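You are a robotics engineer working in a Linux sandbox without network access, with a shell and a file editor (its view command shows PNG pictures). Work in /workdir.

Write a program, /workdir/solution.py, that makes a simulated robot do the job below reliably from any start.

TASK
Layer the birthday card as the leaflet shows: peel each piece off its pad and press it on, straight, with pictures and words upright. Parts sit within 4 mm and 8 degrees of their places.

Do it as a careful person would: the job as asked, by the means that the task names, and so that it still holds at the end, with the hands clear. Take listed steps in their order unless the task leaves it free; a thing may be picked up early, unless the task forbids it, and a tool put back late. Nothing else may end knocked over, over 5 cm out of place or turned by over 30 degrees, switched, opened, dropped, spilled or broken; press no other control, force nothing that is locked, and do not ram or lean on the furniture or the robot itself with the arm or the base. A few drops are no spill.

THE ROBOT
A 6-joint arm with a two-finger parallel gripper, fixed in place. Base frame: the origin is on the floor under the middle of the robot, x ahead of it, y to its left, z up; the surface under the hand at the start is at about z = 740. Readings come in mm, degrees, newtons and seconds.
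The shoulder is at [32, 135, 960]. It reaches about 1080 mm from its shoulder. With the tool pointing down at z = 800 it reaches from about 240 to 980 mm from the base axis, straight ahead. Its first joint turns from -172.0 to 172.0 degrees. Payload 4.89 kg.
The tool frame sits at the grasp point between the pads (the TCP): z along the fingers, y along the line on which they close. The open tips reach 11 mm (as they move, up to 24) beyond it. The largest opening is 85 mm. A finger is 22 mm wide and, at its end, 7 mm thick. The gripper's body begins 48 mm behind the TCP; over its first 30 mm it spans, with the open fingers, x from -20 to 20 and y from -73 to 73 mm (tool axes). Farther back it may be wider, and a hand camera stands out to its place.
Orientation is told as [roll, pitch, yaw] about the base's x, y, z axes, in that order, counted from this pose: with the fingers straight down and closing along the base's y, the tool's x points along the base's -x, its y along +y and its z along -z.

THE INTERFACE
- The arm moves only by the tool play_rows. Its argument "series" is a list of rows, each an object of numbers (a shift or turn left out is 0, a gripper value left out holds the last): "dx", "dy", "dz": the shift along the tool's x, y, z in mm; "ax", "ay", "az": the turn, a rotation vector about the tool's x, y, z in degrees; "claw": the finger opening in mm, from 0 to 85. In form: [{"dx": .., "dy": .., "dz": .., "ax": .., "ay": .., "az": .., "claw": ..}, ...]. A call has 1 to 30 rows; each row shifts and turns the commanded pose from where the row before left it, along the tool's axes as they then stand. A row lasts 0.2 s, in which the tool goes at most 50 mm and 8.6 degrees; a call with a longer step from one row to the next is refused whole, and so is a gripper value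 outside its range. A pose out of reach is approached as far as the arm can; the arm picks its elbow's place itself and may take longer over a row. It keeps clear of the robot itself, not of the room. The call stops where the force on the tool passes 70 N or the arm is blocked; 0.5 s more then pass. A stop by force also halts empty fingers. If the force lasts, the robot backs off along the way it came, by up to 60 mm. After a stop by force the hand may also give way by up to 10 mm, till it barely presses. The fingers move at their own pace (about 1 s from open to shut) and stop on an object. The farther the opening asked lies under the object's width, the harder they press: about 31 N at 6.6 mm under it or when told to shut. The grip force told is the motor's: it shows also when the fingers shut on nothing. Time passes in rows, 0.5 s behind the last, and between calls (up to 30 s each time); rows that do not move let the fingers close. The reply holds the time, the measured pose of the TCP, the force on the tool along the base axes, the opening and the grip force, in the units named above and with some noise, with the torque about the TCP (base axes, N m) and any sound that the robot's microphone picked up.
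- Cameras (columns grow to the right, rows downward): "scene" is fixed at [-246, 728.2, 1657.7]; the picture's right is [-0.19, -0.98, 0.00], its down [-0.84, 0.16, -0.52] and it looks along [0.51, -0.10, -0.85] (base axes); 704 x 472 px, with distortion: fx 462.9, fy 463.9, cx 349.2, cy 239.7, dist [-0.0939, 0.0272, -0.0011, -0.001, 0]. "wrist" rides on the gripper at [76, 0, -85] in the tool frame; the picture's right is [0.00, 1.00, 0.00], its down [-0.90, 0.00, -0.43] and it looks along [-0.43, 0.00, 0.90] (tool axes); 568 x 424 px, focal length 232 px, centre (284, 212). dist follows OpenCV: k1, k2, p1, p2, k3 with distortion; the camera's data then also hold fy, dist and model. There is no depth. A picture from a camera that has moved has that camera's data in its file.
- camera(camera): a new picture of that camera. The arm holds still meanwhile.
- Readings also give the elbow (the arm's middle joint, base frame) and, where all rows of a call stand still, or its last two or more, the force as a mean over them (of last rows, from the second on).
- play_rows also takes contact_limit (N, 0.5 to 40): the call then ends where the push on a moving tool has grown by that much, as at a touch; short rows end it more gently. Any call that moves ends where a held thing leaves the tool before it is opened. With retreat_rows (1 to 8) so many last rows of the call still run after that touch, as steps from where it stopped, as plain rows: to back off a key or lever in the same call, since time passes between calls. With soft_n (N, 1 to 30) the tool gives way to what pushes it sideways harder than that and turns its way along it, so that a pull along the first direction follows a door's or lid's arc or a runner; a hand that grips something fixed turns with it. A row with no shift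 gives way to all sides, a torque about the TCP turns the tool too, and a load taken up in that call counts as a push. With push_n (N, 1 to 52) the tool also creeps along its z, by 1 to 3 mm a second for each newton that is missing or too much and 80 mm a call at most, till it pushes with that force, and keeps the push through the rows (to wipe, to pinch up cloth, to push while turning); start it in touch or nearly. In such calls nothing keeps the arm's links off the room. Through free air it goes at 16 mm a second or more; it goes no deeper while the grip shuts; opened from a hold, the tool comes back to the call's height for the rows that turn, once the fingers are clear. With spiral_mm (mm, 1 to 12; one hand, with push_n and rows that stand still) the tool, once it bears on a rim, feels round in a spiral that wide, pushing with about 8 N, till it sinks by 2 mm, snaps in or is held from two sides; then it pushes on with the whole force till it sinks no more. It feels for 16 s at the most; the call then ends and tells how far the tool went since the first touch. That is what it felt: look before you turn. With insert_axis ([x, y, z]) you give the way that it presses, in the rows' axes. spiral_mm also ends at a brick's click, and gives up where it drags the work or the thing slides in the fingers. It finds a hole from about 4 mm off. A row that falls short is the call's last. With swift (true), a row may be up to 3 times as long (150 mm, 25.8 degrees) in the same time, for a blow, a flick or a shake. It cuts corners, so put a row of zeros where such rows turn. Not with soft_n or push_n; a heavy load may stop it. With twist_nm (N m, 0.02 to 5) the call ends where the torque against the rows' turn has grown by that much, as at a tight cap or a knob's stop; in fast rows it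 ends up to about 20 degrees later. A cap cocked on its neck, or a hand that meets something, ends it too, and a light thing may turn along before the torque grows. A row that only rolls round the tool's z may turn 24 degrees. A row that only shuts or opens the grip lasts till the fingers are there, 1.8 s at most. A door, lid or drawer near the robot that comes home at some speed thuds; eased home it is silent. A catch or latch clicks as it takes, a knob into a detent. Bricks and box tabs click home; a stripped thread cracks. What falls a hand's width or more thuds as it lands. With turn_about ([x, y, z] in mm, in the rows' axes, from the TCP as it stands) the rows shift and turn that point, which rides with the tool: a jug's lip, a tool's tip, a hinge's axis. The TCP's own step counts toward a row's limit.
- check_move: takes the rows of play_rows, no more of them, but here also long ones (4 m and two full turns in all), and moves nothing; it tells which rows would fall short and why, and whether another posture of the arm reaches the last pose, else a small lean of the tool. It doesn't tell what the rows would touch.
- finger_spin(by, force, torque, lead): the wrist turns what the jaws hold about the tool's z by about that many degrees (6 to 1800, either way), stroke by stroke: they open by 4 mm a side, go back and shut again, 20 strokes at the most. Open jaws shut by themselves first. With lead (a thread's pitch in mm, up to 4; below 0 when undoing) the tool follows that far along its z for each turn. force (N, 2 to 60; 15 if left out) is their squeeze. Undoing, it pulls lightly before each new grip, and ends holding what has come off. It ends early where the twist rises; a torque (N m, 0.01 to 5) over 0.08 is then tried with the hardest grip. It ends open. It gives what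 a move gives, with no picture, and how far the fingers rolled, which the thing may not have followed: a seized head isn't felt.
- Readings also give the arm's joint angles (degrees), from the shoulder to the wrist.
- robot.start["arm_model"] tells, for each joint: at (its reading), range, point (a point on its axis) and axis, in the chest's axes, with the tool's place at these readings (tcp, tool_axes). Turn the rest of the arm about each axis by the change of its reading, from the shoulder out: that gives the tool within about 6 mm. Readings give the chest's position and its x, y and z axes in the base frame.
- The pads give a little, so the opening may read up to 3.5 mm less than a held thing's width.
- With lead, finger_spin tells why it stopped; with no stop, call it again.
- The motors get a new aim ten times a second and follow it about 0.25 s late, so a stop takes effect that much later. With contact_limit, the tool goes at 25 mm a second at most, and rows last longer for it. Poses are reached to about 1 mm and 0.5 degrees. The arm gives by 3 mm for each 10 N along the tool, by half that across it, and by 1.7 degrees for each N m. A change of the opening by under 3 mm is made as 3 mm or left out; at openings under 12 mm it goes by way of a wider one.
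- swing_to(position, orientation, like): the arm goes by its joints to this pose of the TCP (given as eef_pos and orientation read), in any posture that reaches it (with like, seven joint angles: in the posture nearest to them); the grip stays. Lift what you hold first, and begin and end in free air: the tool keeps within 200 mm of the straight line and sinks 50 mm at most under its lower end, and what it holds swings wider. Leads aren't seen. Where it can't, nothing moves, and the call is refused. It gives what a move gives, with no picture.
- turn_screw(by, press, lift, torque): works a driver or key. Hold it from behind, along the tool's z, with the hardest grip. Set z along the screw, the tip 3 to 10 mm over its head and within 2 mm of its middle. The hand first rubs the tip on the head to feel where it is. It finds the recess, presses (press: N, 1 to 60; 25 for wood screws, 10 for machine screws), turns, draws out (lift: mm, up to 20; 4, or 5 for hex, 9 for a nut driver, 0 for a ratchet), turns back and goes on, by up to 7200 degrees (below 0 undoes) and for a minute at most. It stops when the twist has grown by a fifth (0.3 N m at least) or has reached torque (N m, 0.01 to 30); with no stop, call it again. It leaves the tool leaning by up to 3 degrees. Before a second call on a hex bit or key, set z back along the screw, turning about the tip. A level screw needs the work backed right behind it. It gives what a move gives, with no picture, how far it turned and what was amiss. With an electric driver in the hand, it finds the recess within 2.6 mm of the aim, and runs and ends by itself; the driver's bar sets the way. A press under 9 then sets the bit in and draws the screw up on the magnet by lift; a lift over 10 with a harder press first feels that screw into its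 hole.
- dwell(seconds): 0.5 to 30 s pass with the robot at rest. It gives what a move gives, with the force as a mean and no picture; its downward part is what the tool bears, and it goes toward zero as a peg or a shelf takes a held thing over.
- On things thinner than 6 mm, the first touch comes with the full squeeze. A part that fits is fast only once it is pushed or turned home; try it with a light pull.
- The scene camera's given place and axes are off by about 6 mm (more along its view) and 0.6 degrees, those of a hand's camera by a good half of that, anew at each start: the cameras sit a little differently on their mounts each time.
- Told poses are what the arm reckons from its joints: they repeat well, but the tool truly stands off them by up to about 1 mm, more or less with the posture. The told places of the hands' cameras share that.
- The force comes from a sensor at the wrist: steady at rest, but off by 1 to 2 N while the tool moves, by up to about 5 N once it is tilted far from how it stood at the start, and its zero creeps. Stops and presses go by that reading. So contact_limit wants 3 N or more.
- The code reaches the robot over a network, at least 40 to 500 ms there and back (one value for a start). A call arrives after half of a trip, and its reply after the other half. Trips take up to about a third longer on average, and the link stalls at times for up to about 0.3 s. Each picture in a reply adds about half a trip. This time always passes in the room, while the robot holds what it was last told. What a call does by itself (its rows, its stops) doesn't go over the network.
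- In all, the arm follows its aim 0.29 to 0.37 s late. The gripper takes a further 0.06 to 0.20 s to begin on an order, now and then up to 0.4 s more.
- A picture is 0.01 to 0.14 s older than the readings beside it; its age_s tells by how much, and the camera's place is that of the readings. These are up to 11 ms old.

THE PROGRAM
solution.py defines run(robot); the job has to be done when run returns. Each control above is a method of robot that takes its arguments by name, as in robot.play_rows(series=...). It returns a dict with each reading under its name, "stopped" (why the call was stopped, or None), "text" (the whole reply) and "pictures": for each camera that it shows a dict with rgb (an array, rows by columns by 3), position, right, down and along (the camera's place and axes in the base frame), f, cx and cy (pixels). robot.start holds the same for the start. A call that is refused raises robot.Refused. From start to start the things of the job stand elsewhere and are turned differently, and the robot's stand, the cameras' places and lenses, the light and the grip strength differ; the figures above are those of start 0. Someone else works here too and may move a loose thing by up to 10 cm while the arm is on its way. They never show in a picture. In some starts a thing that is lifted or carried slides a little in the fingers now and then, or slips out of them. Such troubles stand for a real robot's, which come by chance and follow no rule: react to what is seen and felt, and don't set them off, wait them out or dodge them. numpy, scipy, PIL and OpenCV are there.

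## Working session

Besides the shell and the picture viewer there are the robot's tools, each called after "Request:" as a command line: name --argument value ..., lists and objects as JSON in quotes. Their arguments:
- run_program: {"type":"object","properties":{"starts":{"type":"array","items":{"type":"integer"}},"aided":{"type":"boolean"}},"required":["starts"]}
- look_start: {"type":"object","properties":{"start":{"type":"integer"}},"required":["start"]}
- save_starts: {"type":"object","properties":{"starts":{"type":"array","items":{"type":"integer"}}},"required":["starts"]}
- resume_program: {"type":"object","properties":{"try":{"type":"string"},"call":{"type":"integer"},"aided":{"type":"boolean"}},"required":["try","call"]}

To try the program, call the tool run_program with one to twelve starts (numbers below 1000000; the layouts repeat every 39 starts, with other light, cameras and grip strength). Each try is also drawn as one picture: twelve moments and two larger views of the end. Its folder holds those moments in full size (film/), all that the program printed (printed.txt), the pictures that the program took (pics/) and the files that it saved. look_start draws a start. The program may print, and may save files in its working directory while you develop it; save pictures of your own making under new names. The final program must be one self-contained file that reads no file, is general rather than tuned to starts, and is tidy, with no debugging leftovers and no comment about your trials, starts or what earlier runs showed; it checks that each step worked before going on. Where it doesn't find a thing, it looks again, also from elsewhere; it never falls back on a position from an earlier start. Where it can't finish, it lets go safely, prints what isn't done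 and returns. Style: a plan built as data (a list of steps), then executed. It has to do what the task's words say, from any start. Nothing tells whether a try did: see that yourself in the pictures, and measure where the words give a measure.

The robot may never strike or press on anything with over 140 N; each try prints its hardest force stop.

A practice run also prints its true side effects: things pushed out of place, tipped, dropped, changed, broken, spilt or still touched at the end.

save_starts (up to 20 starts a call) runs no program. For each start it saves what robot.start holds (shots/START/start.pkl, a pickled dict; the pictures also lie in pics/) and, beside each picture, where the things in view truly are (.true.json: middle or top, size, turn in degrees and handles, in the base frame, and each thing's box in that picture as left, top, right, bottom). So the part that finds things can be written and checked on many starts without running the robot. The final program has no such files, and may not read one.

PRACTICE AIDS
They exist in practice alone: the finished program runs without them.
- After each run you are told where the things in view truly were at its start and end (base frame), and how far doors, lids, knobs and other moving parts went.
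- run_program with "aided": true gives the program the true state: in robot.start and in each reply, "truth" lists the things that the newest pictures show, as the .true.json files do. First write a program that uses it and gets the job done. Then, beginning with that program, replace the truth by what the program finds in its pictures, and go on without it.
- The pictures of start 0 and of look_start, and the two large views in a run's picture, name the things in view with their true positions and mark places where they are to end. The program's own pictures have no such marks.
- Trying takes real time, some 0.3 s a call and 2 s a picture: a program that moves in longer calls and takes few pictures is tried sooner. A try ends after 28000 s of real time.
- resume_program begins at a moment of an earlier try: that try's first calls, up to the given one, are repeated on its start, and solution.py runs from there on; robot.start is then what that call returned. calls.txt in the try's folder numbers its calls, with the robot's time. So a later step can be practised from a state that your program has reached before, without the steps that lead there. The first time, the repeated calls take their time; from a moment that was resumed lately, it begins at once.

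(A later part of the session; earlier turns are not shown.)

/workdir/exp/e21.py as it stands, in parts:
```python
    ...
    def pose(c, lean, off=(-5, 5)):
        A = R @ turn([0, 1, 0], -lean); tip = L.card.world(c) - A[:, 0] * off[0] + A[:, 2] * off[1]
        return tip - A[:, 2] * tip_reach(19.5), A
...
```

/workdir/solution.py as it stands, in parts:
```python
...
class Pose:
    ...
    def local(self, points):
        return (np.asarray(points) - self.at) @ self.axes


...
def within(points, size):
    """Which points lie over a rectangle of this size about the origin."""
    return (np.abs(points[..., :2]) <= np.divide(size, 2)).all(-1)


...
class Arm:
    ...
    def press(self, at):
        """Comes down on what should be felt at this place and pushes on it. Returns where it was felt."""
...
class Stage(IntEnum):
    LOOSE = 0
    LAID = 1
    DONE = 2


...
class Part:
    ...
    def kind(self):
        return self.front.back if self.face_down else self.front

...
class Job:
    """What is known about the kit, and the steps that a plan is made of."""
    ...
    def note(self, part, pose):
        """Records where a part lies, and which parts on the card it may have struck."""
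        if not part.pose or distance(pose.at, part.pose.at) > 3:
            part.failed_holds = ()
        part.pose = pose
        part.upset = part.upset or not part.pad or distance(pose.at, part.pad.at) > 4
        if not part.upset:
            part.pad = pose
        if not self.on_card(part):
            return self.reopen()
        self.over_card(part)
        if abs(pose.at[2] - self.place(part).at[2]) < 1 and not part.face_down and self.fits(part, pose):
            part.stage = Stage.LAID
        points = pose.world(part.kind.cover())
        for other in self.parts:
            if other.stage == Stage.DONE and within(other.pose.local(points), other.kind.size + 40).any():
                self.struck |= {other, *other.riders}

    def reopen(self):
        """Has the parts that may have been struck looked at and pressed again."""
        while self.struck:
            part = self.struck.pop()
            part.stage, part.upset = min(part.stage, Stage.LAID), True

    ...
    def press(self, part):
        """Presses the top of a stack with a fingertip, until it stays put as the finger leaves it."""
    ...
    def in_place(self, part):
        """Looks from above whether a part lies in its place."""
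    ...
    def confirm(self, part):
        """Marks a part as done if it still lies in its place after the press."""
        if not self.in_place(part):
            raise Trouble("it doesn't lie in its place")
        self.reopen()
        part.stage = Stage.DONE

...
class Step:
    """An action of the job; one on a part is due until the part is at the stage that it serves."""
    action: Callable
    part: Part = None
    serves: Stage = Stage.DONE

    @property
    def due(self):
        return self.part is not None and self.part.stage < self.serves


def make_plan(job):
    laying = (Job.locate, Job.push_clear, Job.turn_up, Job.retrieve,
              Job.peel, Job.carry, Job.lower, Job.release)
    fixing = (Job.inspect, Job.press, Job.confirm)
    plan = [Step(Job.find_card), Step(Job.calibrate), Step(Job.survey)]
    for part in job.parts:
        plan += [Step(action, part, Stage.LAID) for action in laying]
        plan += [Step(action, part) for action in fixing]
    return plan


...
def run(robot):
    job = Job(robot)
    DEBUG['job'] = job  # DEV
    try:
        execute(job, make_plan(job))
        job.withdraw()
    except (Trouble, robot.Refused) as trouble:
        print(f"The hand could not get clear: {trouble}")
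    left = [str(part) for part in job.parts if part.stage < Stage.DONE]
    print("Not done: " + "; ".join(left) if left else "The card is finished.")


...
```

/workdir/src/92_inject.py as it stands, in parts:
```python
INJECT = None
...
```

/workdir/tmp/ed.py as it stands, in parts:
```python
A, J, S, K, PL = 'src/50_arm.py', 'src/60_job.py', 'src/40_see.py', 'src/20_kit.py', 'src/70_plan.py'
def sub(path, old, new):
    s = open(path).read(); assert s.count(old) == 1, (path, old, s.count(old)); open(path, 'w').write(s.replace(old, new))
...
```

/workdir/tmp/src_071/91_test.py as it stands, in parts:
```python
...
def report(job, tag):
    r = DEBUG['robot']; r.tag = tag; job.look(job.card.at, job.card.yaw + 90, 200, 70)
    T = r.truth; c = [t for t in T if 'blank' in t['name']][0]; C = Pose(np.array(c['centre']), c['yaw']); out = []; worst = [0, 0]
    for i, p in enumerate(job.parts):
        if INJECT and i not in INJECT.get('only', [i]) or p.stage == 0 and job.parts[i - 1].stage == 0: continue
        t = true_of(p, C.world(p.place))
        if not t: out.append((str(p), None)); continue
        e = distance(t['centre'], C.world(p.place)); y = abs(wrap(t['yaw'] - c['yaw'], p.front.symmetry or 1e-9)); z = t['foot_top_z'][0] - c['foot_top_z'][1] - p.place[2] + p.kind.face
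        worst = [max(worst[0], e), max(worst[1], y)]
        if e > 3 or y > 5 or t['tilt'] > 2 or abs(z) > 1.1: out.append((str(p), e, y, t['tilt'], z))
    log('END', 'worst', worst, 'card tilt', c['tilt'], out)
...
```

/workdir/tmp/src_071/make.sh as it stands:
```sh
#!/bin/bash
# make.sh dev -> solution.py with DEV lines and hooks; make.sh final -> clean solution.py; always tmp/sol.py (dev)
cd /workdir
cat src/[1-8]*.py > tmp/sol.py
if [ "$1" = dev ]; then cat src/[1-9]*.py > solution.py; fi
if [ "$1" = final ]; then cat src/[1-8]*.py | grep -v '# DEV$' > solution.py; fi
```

```bash
cd /workdir && python3 - <<'E'
import sys; sys.path.insert(0,'tmp')
from ed import *
sub(J,"""    DONE = 2
""","""    PRESSED = 2
    DONE = 3
""")
sub(J,"""            if other.stage == Stage.DONE and within(other.pose.local(points), other.kind.size + 40).any():""",
"""            if other.stage > Stage.LAID and within(other.pose.local(points), other.kind.size + 40).any():""")
sub(J,'''        """Marks a part as done if it still lies in its place after the press."""''','''        """Looks that a part still lies in its place after the press."""''')
sub(J,"""        self.reopen()
        part.stage = Stage.DONE
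""",'''        self.reopen()
        part.stage = Stage.PRESSED

    def review(self, part):
        """Takes a last look at the top of a stack; if it has shifted, the stack is gone through again."""
        part.stage = Stage.DONE
        if not part.layers and not self.in_place(part):
            self.struck |= {other for other in self.parts if part in (other, *other.layers)}
            self.reopen()
''')
sub(PL,"""        plan += [Step(action, part) for action in fixing]
    return plan
""","""        plan += [Step(action, part, Stage.PRESSED) for action in fixing]
    return plan + [Step(Job.review, part, Stage.DONE) for part in job.parts]
""")
sub(PL,"    serves: Stage = Stage.DONE\n","    serves: Stage = None\n")
sub(PL,"if part.stage < Stage.DONE]","if part.stage < Stage.PRESSED]")
E
cat >> src/92_inject.py <<'E'
    if 'slid' in INJECT:
        _has_slid = Job.has_slid
        Job.has_slid = lambda s, v, p: _has_slid(s, v, p) or s.parts.index(p) in INJECT['slid']
E
sed -i '1s/.*/INJECT = dict(parts=[12, 13], n=1, slid=[0, 5, 7, 10, 11, 13])/' src/92_inject.py
sed -i 's/p.front.symmetry or 1e-9/p.front.symmetry or 72/' src/91_test.py
src/make.sh dev && python3 -c "import solution" && grep -n "Stage.DONE" solution.py
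```

```text
1348:        part.stage = Stage.DONE
1394:    return plan + [Step(Job.review, part, Stage.DONE) for part in job.parts]
```

Request:
run_program --starts '[106,107,108,49]' --aided true

```text
start 106: the program ran to its end; ended at 890 s after 575 calls; force stops 0; side effects: none; picture: runs/072_start106/film.png
truly, at the start (base frame, mm): floral mat middle [110.0, 753.0, 766.0], turned -45.0 degrees; dandelion tile middle [180.0, 824.0, 766.0], turned -45.0 degrees; floral mat middle [52.0, 811.0, 766.0], turned -45.0 degrees; dandelion tile middle [122.0, 882.0, 766.0], turned -45.0 degrees; floral mat middle [-6.0, 869.0, 766.0], turned -45.0 degrees; dandelion tile middle [64.0, 940.0, 766.0], turned -45.0 degrees; mug topper middle [484.0, 520.0, 766.0], turned -45.0 degrees; purple butterfly topper middle [428.0, 576.0, 766.0], turned -45.0 degrees; yellow butterfly topper middle [541.0, 463.0, 766.0], turned -45.0 degrees; champagne foil strip middle [293.0, 795.0, 766.0], turned -45.0 degrees; sentiment strip middle [400.0, 689.0, 766.0], turned -45.0 degrees; paper rose middle [357.0, 506.0, 769.0], turned -45.0 degrees; paper rose middle [400.0, 463.0, 769.0], turned -45.0 degrees; resin bow middle [456.0, 407.0, 768.0], turned -45.0 degrees; penciled card blank middle [244.0, 640.0, 760.0], turned -45.0 degrees; card making board middle [283.0, 679.0, 752.0], turned -45.0 degrees
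truly, at the end (base frame, mm): floral mat middle [292.0, 608.0, 763.0], turned -45.0 degrees; dandelion tile middle [291.0, 609.0, 767.0], turned -45.0 degrees; floral mat middle [252.0, 649.0, 763.0], turned -45.0 degrees; dandelion tile middle [252.0, 648.0, 767.0], turned -45.0 degrees; floral mat middle [213.0, 687.0, 763.0], turned -45.0 degrees; dandelion tile middle [213.0, 688.0, 767.0], turned -45.0 degrees; mug topper middle [252.0, 648.0, 771.0], turned -45.0 degrees; purple butterfly topper middle [208.0, 685.0, 771.0], turned -45.0 degrees; yellow butterfly topper middle [288.0, 603.0, 771.0], turned -45.0 degrees; champagne foil strip middle [215.0, 611.0, 763.0], turned -45.0 degrees; sentiment strip middle [214.0, 611.0, 767.0], turned -45.0 degrees; paper rose middle [164.0, 662.0, 765.0], turned -46.0 degrees; paper rose middle [265.0, 559.0, 765.0], turned -45.0 degrees; resin bow middle [281.0, 677.0, 765.0], turned -45.0 degrees; penciled card blank middle [244.0, 640.0, 760.0], turned -45.0 degrees; card making board middle [283.0, 679.0, 752.0], turned -45.0 degrees
carry failed on the floral mat for (56, 12): it slid in the fingers
carry failed on the dandelion tile for (-56, 12): it slid in the fingers
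carry failed on the mug for (0, 12): it slid in the fingers
carry failed on the sentiment strip for (0, -41): it slid in the fingers
carry failed on the bow for (0, 52): it slid in the fingers
carry failed on the rose for (73, -41): it slid in the fingers
The card is finished.
end END worst [1.7 1.0] card tilt 0 []

start 107: the program ran to its end; ended at 855 s after 593 calls; force stops 0; side effects: none; picture: runs/072_start107/film.png
truly, at the start (base frame, mm): floral mat middle [74.0, 788.0, 766.0], turned -45.0 degrees; dandelion tile middle [145.0, 859.0, 766.0], turned -45.0 degrees; floral mat middle [16.0, 846.0, 766.0], turned -45.0 degrees; dandelion tile middle [87.0, 917.0, 766.0], turned -45.0 degrees; floral mat middle [-42.0, 904.0, 766.0], turned -45.0 degrees; dandelion tile middle [29.0, 975.0, 766.0], turned -45.0 degrees; mug topper middle [449.0, 555.0, 766.0], turned -45.0 degrees; purple butterfly topper middle [392.0, 612.0, 766.0], turned -45.0 degrees; yellow butterfly topper middle [506.0, 499.0, 766.0], turned -45.0 degrees; champagne foil strip middle [258.0, 831.0, 766.0], turned -45.0 degrees; sentiment strip middle [364.0, 725.0, 766.0], turned -45.0 degrees; paper rose middle [322.0, 541.0, 769.0], turned -45.0 degrees; paper rose middle [364.0, 499.0, 769.0], turned -45.0 degrees; resin bow middle [421.0, 442.0, 768.0], turned -45.0 degrees
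truly, at the end (base frame, mm): floral mat middle [255.0, 645.0, 763.0], turned -45.0 degrees; dandelion tile middle [256.0, 644.0, 767.0], turned -45.0 degrees; floral mat middle [217.0, 684.0, 763.0], turned -45.0 degrees; dandelion tile middle [216.0, 684.0, 767.0], turned -45.0 degrees; floral mat middle [176.0, 723.0, 763.0], turned -45.0 degrees; dandelion tile middle [177.0, 723.0, 767.0], turned -45.0 degrees; mug topper middle [216.0, 685.0, 771.0], turned -46.0 degrees; purple butterfly topper middle [172.0, 720.0, 771.0], turned -45.0 degrees; yellow butterfly topper middle [252.0, 640.0, 771.0], turned -45.0 degrees; champagne foil strip middle [179.0, 646.0, 763.0], turned -45.0 degrees; sentiment strip middle [179.0, 647.0, 767.0], turned -45.0 degrees; paper rose middle [127.0, 698.0, 765.0], turned -44.0 degrees; paper rose middle [230.0, 595.0, 765.0], turned -44.0 degrees; resin bow middle [244.0, 713.0, 765.0], turned -45.0 degrees; penciled card blank middle [208.0, 676.0, 760.0], turned -45.0 degrees; card making board middle [248.0, 714.0, 752.0], turned -45.0 degrees
carry failed on the floral mat for (56, 12): it slid in the fingers
carry failed on the dandelion tile for (-56, 12): it slid in the fingers
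carry failed on the mug for (0, 12): it slid in the fingers
carry failed on the sentiment strip for (0, -41): it slid in the fingers
carry failed on the bow for (0, 52): it slid in the fingers
carry failed on the rose for (73, -41): it slid in the fingers
The card is finished.
end END worst [1.4 1.0] card tilt 0 []

start 108: the program ran to its end; ended at 1095 s after 689 calls; force stops 0; side effects: none; picture: runs/072_start108/film.png
truly, at the start (base frame, mm): floral mat middle [560.0, 355.0, 766.0], turned -90.0 degrees; dandelion tile middle [660.0, 355.0, 766.0], turned -90.0 degrees; floral mat middle [560.0, 437.0, 766.0], turned -90.0 degrees; dandelion tile middle [660.0, 437.0, 766.0], turned -90.0 degrees; floral mat middle [560.0, 519.0, 766.0], turned -90.0 degrees; dandelion tile middle [660.0, 519.0, 766.0], turned -90.0 degrees; mug topper middle [660.0, -75.0, 766.0], turned -90.0 degrees; purple butterfly topper middle [660.0, 5.0, 766.0], turned -90.0 degrees; yellow butterfly topper middle [660.0, -155.0, 766.0], turned -90.0 degrees; champagne foil strip middle [720.0, 255.0, 766.0], turned -90.0 degrees; sentiment strip middle [720.0, 105.0, 766.0], turned -90.0 degrees; paper rose middle [560.0, 5.0, 769.0], turned -90.0 degrees; paper rose middle [560.0, -55.0, 769.0], turned -90.0 degrees; resin bow middle [560.0, -135.0, 768.0], turned -90.0 degrees; penciled card blank middle [575.0, 180.0, 760.0], turned -90.0 degrees; card making board middle [630.0, 180.0, 752.0], turned -90.0 degrees
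truly, at the end (base frame, mm): floral mat middle [588.0, 124.0, 763.0], turned -90.0 degrees; dandelion tile middle [588.0, 124.0, 767.0], turned -90.0 degrees; floral mat middle [588.0, 181.0, 763.0], turned -90.0 degrees; dandelion tile middle [589.0, 180.0, 767.0], turned -90.0 degrees; floral mat middle [587.0, 237.0, 763.0], turned -90.0 degrees; dandelion tile middle [589.0, 237.0, 767.0], turned -90.0 degrees; mug topper middle [588.0, 180.0, 771.0], turned -91.0 degrees; purple butterfly topper middle [582.0, 237.0, 771.0], turned -89.0 degrees; yellow butterfly topper middle [582.0, 124.0, 771.0], turned -90.0 degrees; champagne foil strip middle [535.0, 180.0, 763.0], turned -90.0 degrees; sentiment strip middle [535.0, 180.0, 767.0], turned -90.0 degrees; paper rose middle [535.0, 254.0, 765.0], turned -89.0 degrees; paper rose middle [534.0, 106.0, 765.0], turned -90.0 degrees; resin bow middle [627.0, 180.0, 765.0], turned -90.0 degrees; penciled card blank middle [575.0, 180.0, 760.0], turned -90.0 degrees; card making board middle [630.0, 180.0, 752.0], turned -90.0 degrees
carry failed on the floral mat for (56, 12): it slid in the fingers
carry failed on the dandelion tile for (-56, 12): it slid in the fingers
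carry failed on the mug for (0, 12): it slid in the fingers
carry failed on the sentiment strip for (0, -41): it slid in the fingers
press_10 MOVED 2.0 0.65
carry failed on the bow for (0, 52): it slid in the fingers
carry failed on the rose for (73, -41): it slid in the fingers
The card is finished.
end END worst [2.2 1.0] card tilt 0 []

start 49: the program ran to its end; ended at 1125 s after 728 calls; force stops 0; side effects: none; picture: runs/072_start49/film.png
truly, at the start (base frame, mm): floral mat middle [216.0, 788.0, 766.0], turned -45.0 degrees; dandelion tile middle [286.0, 859.0, 766.0], turned -45.0 degrees; floral mat middle [158.0, 846.0, 766.0], turned -45.0 degrees; dandelion tile middle [228.0, 917.0, 766.0], turned -45.0 degrees; floral mat middle [100.0, 904.0, 766.0], turned -45.0 degrees; dandelion tile middle [170.0, 975.0, 766.0], turned -45.0 degrees; mug topper middle [590.0, 555.0, 766.0], turned -45.0 degrees; purple butterfly topper middle [534.0, 612.0, 766.0], turned -45.0 degrees; yellow butterfly topper middle [647.0, 499.0, 766.0], turned -45.0 degrees; champagne foil strip middle [400.0, 831.0, 766.0], turned -45.0 degrees; sentiment strip middle [506.0, 725.0, 766.0], turned -45.0 degrees; paper rose middle [463.0, 541.0, 769.0], turned -45.0 degrees; paper rose middle [506.0, 499.0, 769.0], turned -45.0 degrees; resin bow middle [562.0, 442.0, 768.0], turned -45.0 degrees
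truly, at the end (base frame, mm): floral mat middle [400.0, 645.0, 763.0], turned -45.0 degrees; dandelion tile middle [399.0, 645.0, 767.0], turned -45.0 degrees; floral mat middle [360.0, 685.0, 763.0], turned -45.0 degrees; dandelion tile middle [360.0, 685.0, 767.0], turned -45.0 degrees; floral mat middle [320.0, 726.0, 763.0], turned -45.0 degrees; dandelion tile middle [320.0, 725.0, 767.0], turned -45.0 degrees; mug topper middle [360.0, 685.0, 771.0], turned -47.0 degrees; purple butterfly topper middle [316.0, 720.0, 771.0], turned -45.0 degrees; yellow butterfly topper middle [394.0, 641.0, 771.0], turned -45.0 degrees; champagne foil strip middle [322.0, 648.0, 763.0], turned -45.0 degrees; sentiment strip middle [323.0, 647.0, 767.0], turned -45.0 degrees; paper rose middle [270.0, 700.0, 765.0], turned -45.0 degrees; paper rose middle [374.0, 596.0, 765.0], turned -46.0 degrees; resin bow middle [387.0, 714.0, 765.0], turned -45.0 degrees; penciled card blank middle [350.0, 676.0, 760.0], turned -45.0 degrees; card making board middle [389.0, 714.0, 752.0], turned -45.0 degrees
carry failed on the floral mat for (56, 12): it slid in the fingers
carry failed on the dandelion tile for (-56, 12): it slid in the fingers
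carry failed on the mug for (0, 12): it slid in the fingers
carry failed on the sentiment strip for (0, -41): it slid in the fingers
carry failed on the bow for (0, 52): it slid in the fingers
press_11 MOVED 1.8 0.58
carry failed on the rose for (73, -41): it slid in the fingers
The card is finished.
end END worst [2.2 2.0] card tilt 0 []
```

```bash
cd /workdir; sed -i '1s/.*/INJECT = None/' src/92_inject.py && sed -i '1s/.*/TILT = True/' src/91_test.py && src/make.sh dev && rm -rf tmp/src_073 && cp -r src tmp/src_073
```

```text
(no output)
```

Request:
run_program --starts '[50,51,52,53,54]' --aided true

```text
start 50: the program ran to its end; ended at 649 s after 457 calls; force stops 0; side effects: bc card tipped; bc mat2 is still touched; picture: runs/073_start50/film.png
truly, at the start (base frame, mm): floral mat middle [145.0, 788.0, 766.0], turned -45.0 degrees; dandelion tile middle [216.0, 859.0, 766.0], turned -45.0 degrees; floral mat middle [87.0, 846.0, 766.0], turned -45.0 degrees; dandelion tile middle [158.0, 917.0, 766.0], turned -45.0 degrees; floral mat middle [29.0, 904.0, 766.0], turned -45.0 degrees; dandelion tile middle [100.0, 975.0, 766.0], turned -45.0 degrees; mug topper middle [519.0, 555.0, 766.0], turned -45.0 degrees; purple butterfly topper middle [463.0, 612.0, 766.0], turned -45.0 degrees; yellow butterfly topper middle [576.0, 499.0, 766.0], turned -45.0 degrees; champagne foil strip middle [329.0, 831.0, 766.0], turned -45.0 degrees; sentiment strip middle [435.0, 725.0, 766.0], turned -45.0 degrees; paper rose middle [392.0, 541.0, 769.0], turned -45.0 degrees; paper rose middle [435.0, 499.0, 769.0], turned -45.0 degrees; resin bow middle [491.0, 442.0, 768.0], turned -45.0 degrees
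truly, at the end (base frame, mm): floral mat middle [340.0, 657.0, 931.0], turned -45.0 degrees; dandelion tile middle [337.0, 654.0, 933.0], turned -45.0 degrees; floral mat middle [301.0, 696.0, 931.0], turned -45.0 degrees; dandelion tile middle [298.0, 694.0, 933.0], turned -45.0 degrees; floral mat middle [261.0, 736.0, 931.0], turned -45.0 degrees; dandelion tile middle [258.0, 734.0, 933.0], turned -45.0 degrees; mug topper middle [294.0, 692.0, 934.0], turned -46.0 degrees; purple butterfly topper middle [254.0, 730.0, 927.0], turned -45.0 degrees; yellow butterfly topper middle [333.0, 650.0, 928.0], turned -45.0 degrees; champagne foil strip middle [291.0, 687.0, 880.0], turned -45.0 degrees; sentiment strip middle [288.0, 685.0, 881.0], turned -45.0 degrees; paper rose middle [239.0, 737.0, 880.0], turned -45.0 degrees; paper rose middle [341.0, 633.0, 881.0], turned -45.0 degrees; resin bow middle [306.0, 703.0, 971.0], turned -45.0 degrees; penciled card blank middle [300.0, 697.0, 919.0], turned -45.0 degrees; card making board middle [318.0, 714.0, 752.0], turned -45.0 degrees
carry failed on the floral mat for (-56, 12): it slipped out of the fingers
The card is finished.
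end END worst [1.6 1.0] card tilt 0 []
up TILT 75 14 []

start 51: the program ran to its end; ended at 582 s after 424 calls; force stops 0; side effects: bc card tipped; bc mat2 is still touched; picture: runs/073_start51/film.png
truly, at the start (base frame, mm): floral mat middle [145.0, 788.0, 766.0], turned -45.0 degrees; dandelion tile middle [216.0, 859.0, 766.0], turned -45.0 degrees; floral mat middle [87.0, 846.0, 766.0], turned -45.0 degrees; dandelion tile middle [158.0, 917.0, 766.0], turned -45.0 degrees; floral mat middle [29.0, 904.0, 766.0], turned -45.0 degrees; dandelion tile middle [100.0, 975.0, 766.0], turned -45.0 degrees; mug topper middle [519.0, 555.0, 766.0], turned -45.0 degrees; purple butterfly topper middle [463.0, 612.0, 766.0], turned -45.0 degrees; yellow butterfly topper middle [576.0, 499.0, 766.0], turned -45.0 degrees; champagne foil strip middle [329.0, 831.0, 766.0], turned -45.0 degrees; sentiment strip middle [435.0, 725.0, 766.0], turned -45.0 degrees; paper rose middle [392.0, 541.0, 769.0], turned -45.0 degrees; paper rose middle [435.0, 499.0, 769.0], turned -45.0 degrees; resin bow middle [491.0, 442.0, 768.0], turned -45.0 degrees; penciled card blank middle [279.0, 675.0, 760.0], turned -45.0 degrees; card making board middle [318.0, 714.0, 752.0], turned -45.0 degrees
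truly, at the end (base frame, mm): floral mat middle [341.0, 658.0, 932.0], turned -45.0 degrees; dandelion tile middle [339.0, 655.0, 932.0], turned -45.0 degrees; floral mat middle [302.0, 698.0, 931.0], turned -45.0 degrees; dandelion tile middle [299.0, 696.0, 932.0], turned -45.0 degrees; floral mat middle [262.0, 738.0, 931.0], turned -45.0 degrees; dandelion tile middle [260.0, 735.0, 932.0], turned -45.0 degrees; mug topper middle [296.0, 693.0, 933.0], turned -45.0 degrees; purple butterfly topper middle [256.0, 731.0, 927.0], turned -45.0 degrees; yellow butterfly topper middle [335.0, 652.0, 927.0], turned -45.0 degrees; champagne foil strip middle [291.0, 689.0, 880.0], turned -45.0 degrees; sentiment strip middle [289.0, 685.0, 881.0], turned -45.0 degrees; paper rose middle [239.0, 738.0, 880.0], turned -45.0 degrees; resin bow middle [307.0, 704.0, 970.0], turned -45.0 degrees; penciled card blank middle [301.0, 698.0, 918.0], turned -45.0 degrees; card making board middle [318.0, 714.0, 752.0], turned -45.0 degrees; birthday card leaflet middle [530.0, 912.0, 873.0], turned -47.0 degrees
The card is finished.
end END worst [1.4 1.0] card tilt 0 []
up TILT 75 14 []

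start 52: the program ran to its end; ended at 717 s after 413 calls; force stops 0; side effects: bc mat2 is still touched; picture: runs/073_start52/film.png
truly, at the start (base frame, mm): floral mat middle [145.0, 718.0, 766.0], turned -45.0 degrees; dandelion tile middle [216.0, 788.0, 766.0], turned -45.0 degrees; floral mat middle [87.0, 776.0, 766.0], turned -45.0 degrees; dandelion tile middle [158.0, 846.0, 766.0], turned -45.0 degrees; floral mat middle [29.0, 834.0, 766.0], turned -45.0 degrees; dandelion tile middle [100.0, 904.0, 766.0], turned -45.0 degrees; mug topper middle [519.0, 484.0, 766.0], turned -45.0 degrees; purple butterfly topper middle [463.0, 541.0, 766.0], turned -45.0 degrees; yellow butterfly topper middle [576.0, 428.0, 766.0], turned -45.0 degrees; champagne foil strip middle [329.0, 760.0, 766.0], turned -45.0 degrees; sentiment strip middle [435.0, 654.0, 766.0], turned -45.0 degrees; paper rose middle [392.0, 470.0, 769.0], turned -45.0 degrees; paper rose middle [435.0, 428.0, 769.0], turned -45.0 degrees; resin bow middle [491.0, 371.0, 768.0], turned -45.0 degrees
truly, at the end (base frame, mm): floral mat middle [326.0, 574.0, 763.0], turned -45.0 degrees; dandelion tile middle [326.0, 574.0, 767.0], turned -45.0 degrees; floral mat middle [286.0, 613.0, 763.0], turned -45.0 degrees; dandelion tile middle [287.0, 612.0, 767.0], turned -45.0 degrees; floral mat middle [261.0, 666.0, 932.0], turned -45.0 degrees; dandelion tile middle [258.0, 663.0, 933.0], turned -45.0 degrees; mug topper middle [287.0, 612.0, 771.0], turned -44.0 degrees; purple butterfly topper middle [254.0, 659.0, 927.0], turned -45.0 degrees; yellow butterfly topper middle [323.0, 569.0, 771.0], turned -45.0 degrees; champagne foil strip middle [249.0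, 575.0, 763.0], turned -45.0 degrees; sentiment strip middle [249.0, 576.0, 767.0], turned -45.0 degrees; paper rose middle [196.0, 627.0, 765.0], turned -45.0 degrees; paper rose middle [301.0, 524.0, 765.0], turned -43.0 degrees; resin bow middle [314.0, 641.0, 765.0], turned -45.0 degrees; penciled card blank middle [279.0, 605.0, 760.0], turned -45.0 degrees; card making board middle [318.0, 643.0, 752.0], turned -45.0 degrees
The card is finished.
end END worst [1.4 1.0] card tilt 0 []
up TILT 0 14 [floral mat dandelion tile purple butterfly topper]

start 53: the program ran to its end; ended at 733 s after 433 calls; force stops 0; side effects: bc mat2 is still touched; picture: runs/073_start53/film.png
truly, at the start (base frame, mm): floral mat middle [145.0, 788.0, 766.0], turned -45.0 degrees; dandelion tile middle [216.0, 859.0, 766.0], turned -45.0 degrees; floral mat middle [87.0, 846.0, 766.0], turned -45.0 degrees; dandelion tile middle [158.0, 917.0, 766.0], turned -45.0 degrees; floral mat middle [29.0, 904.0, 766.0], turned -45.0 degrees; dandelion tile middle [100.0, 975.0, 766.0], turned -45.0 degrees; mug topper middle [519.0, 555.0, 766.0], turned -45.0 degrees; purple butterfly topper middle [463.0, 612.0, 766.0], turned -45.0 degrees; yellow butterfly topper middle [576.0, 499.0, 766.0], turned -45.0 degrees; champagne foil strip middle [329.0, 831.0, 766.0], turned -45.0 degrees; sentiment strip middle [435.0, 725.0, 766.0], turned -45.0 degrees; paper rose middle [392.0, 541.0, 769.0], turned -45.0 degrees; paper rose middle [435.0, 499.0, 769.0], turned -45.0 degrees; resin bow middle [491.0, 442.0, 768.0], turned -45.0 degrees; penciled card blank middle [279.0, 675.0, 760.0], turned -45.0 degrees; card making board middle [318.0, 714.0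, 752.0], turned -45.0 degrees
truly, at the end (base frame, mm): floral mat middle [327.0, 645.0, 763.0], turned -45.0 degrees; dandelion tile middle [328.0, 645.0, 767.0], turned -45.0 degrees; floral mat middle [288.0, 685.0, 763.0], turned -45.0 degrees; dandelion tile middle [289.0, 684.0, 767.0], turned -45.0 degrees; floral mat middle [262.0, 737.0, 931.0], turned -45.0 degrees; dandelion tile middle [259.0, 734.0, 932.0], turned -45.0 degrees; mug topper middle [288.0, 685.0, 771.0], turned -46.0 degrees; purple butterfly topper middle [255.0, 732.0, 928.0], turned -45.0 degrees; yellow butterfly topper middle [324.0, 641.0, 771.0], turned -46.0 degrees; champagne foil strip middle [250.0, 648.0, 763.0], turned -45.0 degrees; sentiment strip middle [252.0, 647.0, 767.0], turned -45.0 degrees; paper rose middle [200.0, 698.0, 765.0], turned -44.0 degrees; paper rose middle [302.0, 596.0, 765.0], turned -44.0 degrees; resin bow middle [316.0, 713.0, 765.0], turned -45.0 degrees; penciled card blank middle [279.0, 676.0, 760.0], turned -45.0 degrees; card making board middle [318.0, 714.0, 752.0], turned -45.0 degrees
The card is finished.
end END worst [2.0 1.0] card tilt 0 []
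up TILT 0 14 [floral mat dandelion tile purple butterfly topper]

start 54: the program ran to its end; ended at 928 s after 486 calls; force stops 0; side effects: bc card tipped; bc mat2 is still touched; picture: runs/073_start54/film.png
truly, at the start (base frame, mm): floral mat middle [216.0, 718.0, 766.0], turned -45.0 degrees; dandelion tile middle [286.0, 788.0, 766.0], turned -45.0 degrees; floral mat middle [158.0, 776.0, 766.0], turned -45.0 degrees; dandelion tile middle [228.0, 846.0, 766.0], turned -45.0 degrees; floral mat middle [100.0, 834.0, 766.0], turned -45.0 degrees; dandelion tile middle [170.0, 904.0, 766.0], turned -45.0 degrees; mug topper middle [590.0, 484.0, 766.0], turned -45.0 degrees; purple butterfly topper middle [534.0, 541.0, 766.0], turned -45.0 degrees; yellow butterfly topper middle [647.0, 428.0, 766.0], turned -45.0 degrees; champagne foil strip middle [400.0, 760.0, 766.0], turned -45.0 degrees; sentiment strip middle [506.0, 654.0, 766.0], turned -45.0 degrees; paper rose middle [463.0, 470.0, 769.0], turned -45.0 degrees; paper rose middle [506.0, 428.0, 769.0], turned -45.0 degrees; resin bow middle [562.0, 371.0, 768.0], turned -45.0 degrees; penciled card blank middle [350.0, 605.0, 760.0], turned -45.0 degrees
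truly, at the end (base frame, mm): floral mat middle [413.0, 589.0, 931.0], turned -45.0 degrees; dandelion tile middle [411.0, 586.0, 932.0], turned -45.0 degrees; floral mat middle [374.0, 628.0, 930.0], turned -45.0 degrees; dandelion tile middle [371.0, 626.0, 932.0], turned -45.0 degrees; floral mat middle [334.0, 668.0, 932.0], turned -45.0 degrees; dandelion tile middle [331.0, 665.0, 932.0], turned -45.0 degrees; mug topper middle [368.0, 624.0, 933.0], turned -45.0 degrees; purple butterfly topper middle [328.0, 661.0, 928.0], turned -45.0 degrees; yellow butterfly topper middle [407.0, 582.0, 926.0], turned -45.0 degrees; champagne foil strip middle [363.0, 619.0, 879.0], turned -45.0 degrees; sentiment strip middle [361.0, 616.0, 880.0], turned -45.0 degrees; paper rose middle [311.0, 668.0, 880.0], turned -45.0 degrees; paper rose middle [414.0, 566.0, 879.0], turned -45.0 degrees; resin bow middle [380.0, 634.0, 969.0], turned -45.0 degrees; penciled card blank middle [373.0, 628.0, 917.0], turned -45.0 degrees; card making board middle [389.0, 644.0, 752.0], turned -45.0 degrees
release failed on the purple butterfly for (-56, 6): it doesn't lie in its place
The card is finished.
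end END worst [1.8 1.0] card tilt 0 []
up TILT 75 14 []
```

```bash
cd /workdir; cat exp/mk.sh exp/lab.py exp/e16.py; tail -14 runs/073_start52/calls.txt | cut -c1-150; tail -14 runs/073_start53/calls.txt | cut -c1-150; grep -B8 -A3 "^fail" runs/073_start54/log.txt | cut -c1-150
```

```text
#!/bin/bash
cd /workdir; cat src/[1-8]*.py exp/lab.py exp/$1.py > solution.py

# ---- lab harness (practice only, needs aided)
import pickle
def fmt(x):
    if isinstance(x, (float, np.floating)): return '%.2f' % x if abs(x) < 1 else '%.1f' % x
    if isinstance(x, (list, tuple, np.ndarray)): return '[' + ' '.join(fmt(y) for y in x) + ']'
    return str(x)
def P(*a): print(' '.join(fmt(x) for x in a))
class Lab:
    def __init__(s, robot):
        s.r = robot; s.a = Arm(robot); s.n = 0; s.T = None
    def begin(s, claw=70):
        s.a.lift(40, claw=claw); s.pic()
        b = s.t('board'); s.yaw = b['yaw']; s.card = Pose(Pose(np.array(b['centre']), b['yaw']).world([0, -55, 9.0]), b['yaw'])
    def pic(s, name=None):
        r = s.r.camera(camera='wrist'); s.T = r.get('truth'); s.a.reading = {**s.a.reading, 'truth': s.T}
        if name: pickle.dump(dict(pic=r['pictures']['wrist'], truth=s.T), open(f'{s.n:03d}_{name}.pkl', 'wb')); s.n += 1
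        return r['pictures']['wrist']
    def t(s, name, near=None):
        T = [t for t in (s.a.reading.get('truth') or s.T) if name in t['name']]
        near = s.a.at if near is None else s.card.world(near)
        return min(T, key=lambda t: distance(t['centre'], near)) if T else None
    def rel(s, name, near=None):
        t = s.t(name, near)
        return t and '%s(%.0f %.0f z%d y%.0f t%d)' % (name[:6], *s.card.local(t['centre'])[:2], t['foot_top_z'][0] - 761, wrap(t['yaw'] - s.yaw), t['tilt'])
    def F(s): return np.array(s.a.reading.get('mean force', s.a.reading['contact_force'])) @ s.card.axes
    def tcp(s): return s.card.local(s.a.measured()[0]) - tip_reach(s.a.reading['opening']) * UP
    def over(s, xy, z=120, yaw=0, claw=70):
        s.a.move(s.card.world([*xy, z]), turn(UP, s.yaw + yaw) @ FINGERS_DOWN, claw=claw, rest=1)
    def grab(s, name, near, width, tips, gturn=0, room=10):
        """tips: height of the fingertips over the card's face"""
        t = s.t(name, near); a = s.a; s.w = width
        at = np.r_[t['centre'][:2], 761.3 + tips + tip_reach(width)]; R = turn(UP, s.yaw + wrap(t['yaw'] - s.yaw, 180) + gturn) @ FINGERS_DOWN
        a.move(at + 25 * UP, R, claw=width + room, rest=2); a.move(at + 6 * UP, step=8); a.move(at, step=2.5, rest=1); a.settle(at)
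        a.claw(width + 3, width - 3)
    def open(s): s.a.claw(s.w + 6); s.a.lift(25, step=6)
    def down(s, xy, tips, yaw=None):
        a = s.a; at = s.card.world([*xy, 0.3 + tips + tip_reach(s.w)]); R = None if yaw is None else turn(UP, s.yaw + yaw) @ FINGERS_DOWN
        a.move(np.r_[at[:2], a.at[2]], R, step=20, rest=1); a.move(at + 4 * UP, step=5, rest=1); a.move(at, step=1.5, rest=1); a.settle(at)
    def press(s, xy, top, force=9.0, rest=5):
        a = s.a; at = s.card.world([*xy, top + tip_reach(5)])
        a.move(at + 20 * UP, claw=5, rest=3); a.move(at + 4 * UP, step=3, rest=3); idle = a.push(); e = a.feel(at[2])
        a.lift(-force * GIVE_PER_NEWTON, step=1.0, rest=rest); f = a.push() - idle
        a.move([*a.at[:2], at[2] + e + 1.6], step=1.5, rest=1); a.move(a.at + s.card.axes @ [3, 0, .3], step=1); a.lift(22, step=5)
        return f
    def look(L, xy): L.over(xy, 150); L.pic()
    def where(L, name, xy): t = L.t(name, xy); return L.card.local(t['centre'])[:2], t['foot_top_z'][0] - 761
    def lifttest(L):
        a = L.a; at = a.at.copy(); a.lift(4.5, step=2, rest=2); t = L.t('blank'); b = t['foot_top_z'][1] > 762
        a.move(at + UP, step=2, rest=1); return b
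    def test(L, tag, name, xy, w, under='blank', way=(1, 0), above=0.7, gturn=0, shear=True):
        a = L.a; L.look(xy); xy, z = L.where(name, xy)
        L.grab(name, xy, w, z + above, gturn); s0 = L.rel(name); u0 = L.rel(under); f0 = L.F()
        at = a.at.copy(); a.lift(4.5, step=2, rest=2)
        bonded = L.t('blank')['foot_top_z'][1] > 762
        P(tag, 'BONDED' if bonded else 'free', s0, u0, f0, '->', L.rel(name), L.rel(under))
        if bonded:
            a.move(at, step=2, rest=2); a.settle(at); fs = []
            if not shear: return bonded
            for i in range(10):
                a.move(a.at + L.card.axes @ [.8 * way[0], .8 * way[1], 0], rest=2); fs.append(L.F()[:2] @ way)
            a.lift(4.5, step=2, rest=2); P('   shear', fs, L.rel(name), L.rel(under), L.rel('blank'))
        a.lift(20, step=5)
        return bonded
    def fetch(L, name, xy, w, tips=0.5, gturn=0): L.look(xy); L.grab(name, xy, w, tips, gturn); L.a.lift(24, step=5)
    def drop(L, xy, z=24): L.a.move(L.card.world([*xy, z + tip_reach(L.w)]), step=20, rest=1); L.a.claw(L.w + 8)
    def on_card(L):
        T = L.a.reading.get('truth') or L.T; c = [t for t in T if 'blank' in t['name']][0]
        return [(t['name'][:6], int(round(np.linalg.norm(np.subtract(t['centre'], c['centre'])))), t['tilt']) for t in T if t['name'].split()[-1] not in ('board', 'leaflet')]
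    def tilttest(L, xy=(-56, 12)):
        a = L.a; L.over((0, 0), 150); L.pic('flat'); P('flat', L.on_card())
        t = L.t('floral', xy); at = np.r_[t['centre'][:2], 761.3 + 0.7 + tip_reach(56)]; R = turn(UP, t['yaw']) @ FINGERS_DOWN
        a.move(at + 30 * UP, R, claw=62, rest=2); a.move(at + 8 * UP, step=8); a.move(at, step=2.5, rest=1); a.settle(at); a.claw(59, 53)
        a.lift(5, step=2, rest=1); a.lift(150, step=15, rest=1); L.pic('up'); P('up', L.rel('blank'))
        a.move(a.at, turn(L.card.axes[:, 0], 75) @ a.axes, rest=5); L.pic('tilt'); P('tilt', L.on_card())
        L.r.play_rows(series=[{'dz': d} for d in (25, -25, 0, 25, -25, 0)] + [{'dy': d} for d in (30, -30, 0, 30, -30, 0, 0, 0)]); L.pic('shaken'); P('shaken', L.on_card())
    def take(L, name, xy, w, above=1.4, gturn=0):
        a = L.a; L.look(xy); t = L.t(name, xy); xy, z = L.where(name, xy); L.w = w
        at = np.r_[t['centre'][:2], 761.3 + z + above + tip_reach(w)]; R = turn(UP, L.yaw + gturn + (wrap(t['yaw'] - L.yaw, 180) if name != 'rose' else 0)) @ FINGERS_DOWN
        a.move(at + 25 * UP, R, claw=w + 8, rest=2); a.move(at, step=3, rest=1); a.settle(at); a.claw(w + 3, w - 3)
        if z < 2: a.move(a.at + L.card.axes @ [-5 * np.sign(xy[0] + .1), 0, 0], step=1.5)
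        a.lift(24, step=5)
    def touch(L, xy, above=1.4, yaw=None):
        a = L.a; at = L.card.world([*xy, 0.3 + above + tip_reach(L.w)]); R = None if yaw is None else turn(UP, L.yaw + yaw) @ FINGERS_DOWN
        a.move(np.r_[at[:2], a.at[2]], R, step=20, rest=1); a.move(at + 5 * UP, step=5, rest=3); L.idle = L.F(); a.settle(np.r_[at[:2], a.measured()[0][2]])
        return a.feel(at[2])
    def exact(L, at, R):
        a = L.a
        for _ in range(4):
            m, Rm = a.measured(); lack = at - m
            if np.linalg.norm(lack) < .45: break
            aim = a.at + lack; a.move(aim, R @ Rm.T @ a.axes if np.linalg.norm(lack) > 3 else None, rest=1); a.at = aim
        a.at, a.axes = at.copy(), R
    def slidetest(L, items):
        a = L.a; rel = lambda: [L.where(n, xy)[0] - L.where('blank', (0, 0))[0] for n, xy in items]
        L.look((0, -20)); before = rel(); c0 = L.where('blank', (0, 0))[0]
        t = L.t('floral', (0, 12)); at = np.r_[t['centre'][:2], 761.3 + 0.7 + tip_reach(56)]; R = turn(UP, t['yaw']) @ FINGERS_DOWN
        a.move(at + 30 * UP, R, claw=62, rest=2); a.move(at, step=3, rest=1); a.settle(at); a.claw(59, 53)
        a.lift(-1.5, step=1, rest=3); a.lift(5.5, step=1.5, rest=2)
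        for k in range(5):
            if L.t('blank')['foot_top_z'][1] > 762: break
            a.move(at - 2 * UP, step=1.5, rest=3); a.lift(6, step=1.5, rest=2)
        else: raise SystemExit('handle does not stick')
        a.move(at + L.card.axes @ [0, -60, 130], step=8)
        ok = L.t('blank')['centre'][2] > 800
        a.move(a.at, turn(L.card.axes[:, 0], -55) @ R, rest=2); a.move(a.at, R)
        a.move(at + 6 * UP, R, step=10, rest=2)
        for k in range(14):
            t = L.t('blank'); c = L.where('blank', (0, 0))[0]
            if t['foot_top_z'][1] <= 761: break
            jig = np.random.uniform(-.5, .5, 3) * (k > 1)
            aim = np.r_[(a.at - L.card.axes @ [*(c * .8 + jig[:2]), 0])[:2], at[2] + (4 if k == 0 else -.4)]
            a.move(aim, turn(UP, jig[2] - .7 * wrap(t['yaw'] - L.yaw)) @ a.axes, step=2, rest=1); a.at = aim
        a.claw(62); a.lift(25, step=6)
        L.look((0, -20)); after = rel()
        if not ok: L.press((0, 12), 12); return L.slidetest(items)
        return ['held' if np.linalg.norm(p - q) < 3 else 'LOOSE%d' % np.linalg.norm(p - q) for p, q in zip(before, after)], L.rel('blank')
    def bear(L, force):
        a = L.a
        for _ in range(4):
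            lack = force - (L.F() - L.idle)[2]
            if lack < .8: break
            a.lift(-lack * .42, step=1, rest=4)
    def retake(L, xy, tips=1.4):
        """rose, wherever it lies on the card; leaves it gripped along y"""
        a = L.a; L.look(xy); p, z = L.where('rose', xy)
        if L.t('rose', xy)['tilt'] > 20: return False
        if z < 2 and p[1] > -38:
            at = L.card.world([p[0], p[1] - 5, .3 + 1.4 + tip_reach(19.5)]); R = turn(UP, L.yaw + 90) @ FINGERS_DOWN; L.w = 19.5
            a.move(at + 25 * UP, R, claw=28, rest=2); a.move(at, step=3, rest=1); a.claw(22.5, 16.5)
            a.move(at + L.card.axes @ [0, -20, .8], step=4); L.open()
        L.take('rose', xy, 19.5, tips); return True
    def toppress(L, xy, force, claw=5, top=9, off=(0, 0), exit='up', rest=4, lean=0, up=1.5):
        a = L.a; p = L.where('rose', xy)[0]; R = turn(UP, L.yaw) @ turn([0, 1, 0], lean) @ FINGERS_DOWN
        at = L.card.world([*(p + off), top + .3]) - R[:, 2] * tip_reach(claw)
        a.move(at + 12 * UP, R, claw=claw, rest=4); a.move(at + 2.5 * UP, step=3, rest=3); L.idle = L.F(); a.settle(np.r_[at[:2], a.measured()[0][2]])
        for i in range(20):
            f = (L.F() - L.idle)[2]
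            if f > force - .6: break
            aim = a.at - UP * (min(1.0, force * .3) if f < 1 else (force - f) * .42); a.move(aim, step=1, rest=rest); a.at = aim
        out = [L.F() - L.idle, L.tcp()[2]]; z = a.measured()[0][2]
        a.move([*a.at[:2], z + 1.8], step=up, rest=1)
        if exit == 'side': a.move(a.at + L.card.axes @ [3, 0, .3], step=1)
        a.lift(10, step=3, rest=1)
        if L.where('rose', xy)[1] > 1:
            out.append('CLING')
        return out
    def go(L, *ways):
        a = L.a; rows = []
        for at, sp, rs in ways:
            rows += a.rows(at, a.axes, sp, 8) + [{'dz': 0}] * rs; a.at = at
        for i in range(0, len(rows), 30): a.reading = L.r.play_rows(series=rows[i:i + 30])
        if a.reading['stopped']: a.at, a.axes = a.measured()
    def shear(L, name, xy, half, way, z, n=11, step=.5):
        """claw 5; push along card x"""
        a = L.a; p = L.where(name, xy)[0]; W = lambda x, z: L.card.world([x, p[1], z + .5 + tip_reach(5)]); x = p[0] - way * (half + 11 + 2.5)
        a.move(W(x, 22), turn(UP, L.yaw) @ FINGERS_DOWN, rest=1); L.go((W(x, z + 1.3), 5, 3)); f0 = L.F(); fs = []
        for i in range(n):
            L.go((W(x + way * (3.0 + step * i), z + 1.3), 1.0, 2)); fs.append(-way * (L.F() - f0)[0])
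        L.go((W(x, z + 1.3), 3, 0), (W(x, 22), 8, 1))
        return fs
    def top(L, name, xy, top, force, rest=6, up=1.9):
        a = L.a; p = L.where(name, xy)[0]; W = lambda z: L.card.world([*p, z + .5 + tip_reach(5)])
        a.move(W(22), turn(UP, L.yaw) @ FINGERS_DOWN, rest=3); f0 = L.F()
        L.go((W(top + 3), 6, 0), (W(top - force * .46), 1.0, rest)); f = L.F() - f0
        L.go((W(top + 2), up, 0), (W(22), 6, 1))
        return f
def run(robot):
    L = Lab(robot); a = L.a; L.begin()
    L.fetch('floral', (-175, -15), 56); L.down((0, 0), 0.7, 0); L.open()
    L.fetch('dandelion', (-175, 85), 48); L.down((0, 0), 4.7, 0); L.open()
    L.take('rose', (175, -15), 19.5); L.touch((0, -46)); L.open()
    L.take('bow', (315, -15), 39, gturn=90); L.touch((0, 46)); L.open()
    L.look((0, 0)); L.over((0, 0), 50, claw=5)
    def follows(name, xy, half, z):
        c = L.where('blank', (0, 0))[0][0]; p = L.where(name, xy)[0]; way = -np.sign(c if abs(c) > .3 else p[0] + .01)
        W = lambda x, z: L.card.world([x, p[1], z + .5 + tip_reach(5)]); x = p[0] - way * (half + 11 + 2.5)
        L.go((W(x, 22), 20, 1), (W(x, z + 1.3), 5, 1), (W(x + way * 7, z + 1.3), .8, 2)); c2 = L.where('blank', (0, 0))[0][0]
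        L.go((W(x, z + 1.3), 3, 0), (W(x, 22), 8, 1))
        return way * (c2 - c)
    for name, xy, half, z, top, n in (('dandelion', (0, 0), 21, 4, 8, 20), ('rose', (0, -46), 9.7, 0, 9, 10), ('bow', (0, 46), 19.5, 0, 7.5, 8)):
        out = {4.5: [], 9: []}
        for force in (4.5, 9) * n:
            L.top(name, xy, top, force)
            if L.where(name, xy)[1] > z + 2: P('cling', name, out); return
            out[force].append('%.0f' % follows(name, xy, half, z))
        P(name, out[4.5], out[9], L.rel(name, xy), L.rel('floral', xy))
400 686.5 s play_rows
401 686.7 s camera
402 688.7 s play_rows
403 688.9 s camera
404 690.5 s play_rows
405 694.0 s play_rows
406 694.2 s camera
407 697.8 s play_rows
408 701.1 s play_rows
409 707.1 s play_rows
410 708.6 s play_rows
411 711.7 s play_rows
412 711.9 s camera
413 716.4 s play_rows
420 704.3 s camera
421 706.1 s play_rows
422 709.7 s play_rows
423 710.0 s camera
424 713.7 s play_rows
425 717.0 s play_rows
426 718.4 s play_rows
427 719.7 s play_rows
428 721.0 s play_rows
429 722.9 s play_rows
430 724.5 s play_rows
431 727.6 s play_rows
432 727.9 s camera
433 732.6 s play_rows
-- lower_6 the purple butterfly for (-56, 6) 367.1 cpu 24.3
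stop stopped in row 11: the force on the tool changed by as much  [315.7 649.2 793.3]
lower [0.13 -0.07 -0.08]
-- release_6 the purple butterfly for (-56, 6) 372.9 cpu 24.3
card [51 [33.0 18.0] [33.0 18.0]] [-0.32 -0.24 0.00]
laid pic 41 0.64 vs place [-1.00 3.5 0.00] 0.00 vs truth [-0.38 1.9 3.2] -0.26 tilt 0
card [87 [33.0 54.0] [33.0 54.0]] [-0.08 0.40 0.00]
check pic 42 0.66 vs place [-0.50 3.5 0.00] 0.00 vs truth [0.01 2.1 3.2] -0.05 tilt 0
fail it doesn't lie in its place
-- locate_6 the purple butterfly for (-56, 6) 379.1 cpu 24.5
locate pic 43 0.66 vs place [-0.09 3.9 0.00] -1.5 vs truth [0.42 2.5 3.2] -1.5 tilt 0
card [87 [33.0 54.0] [33.0 54.0]] [0.09 0.00 0.00]
```

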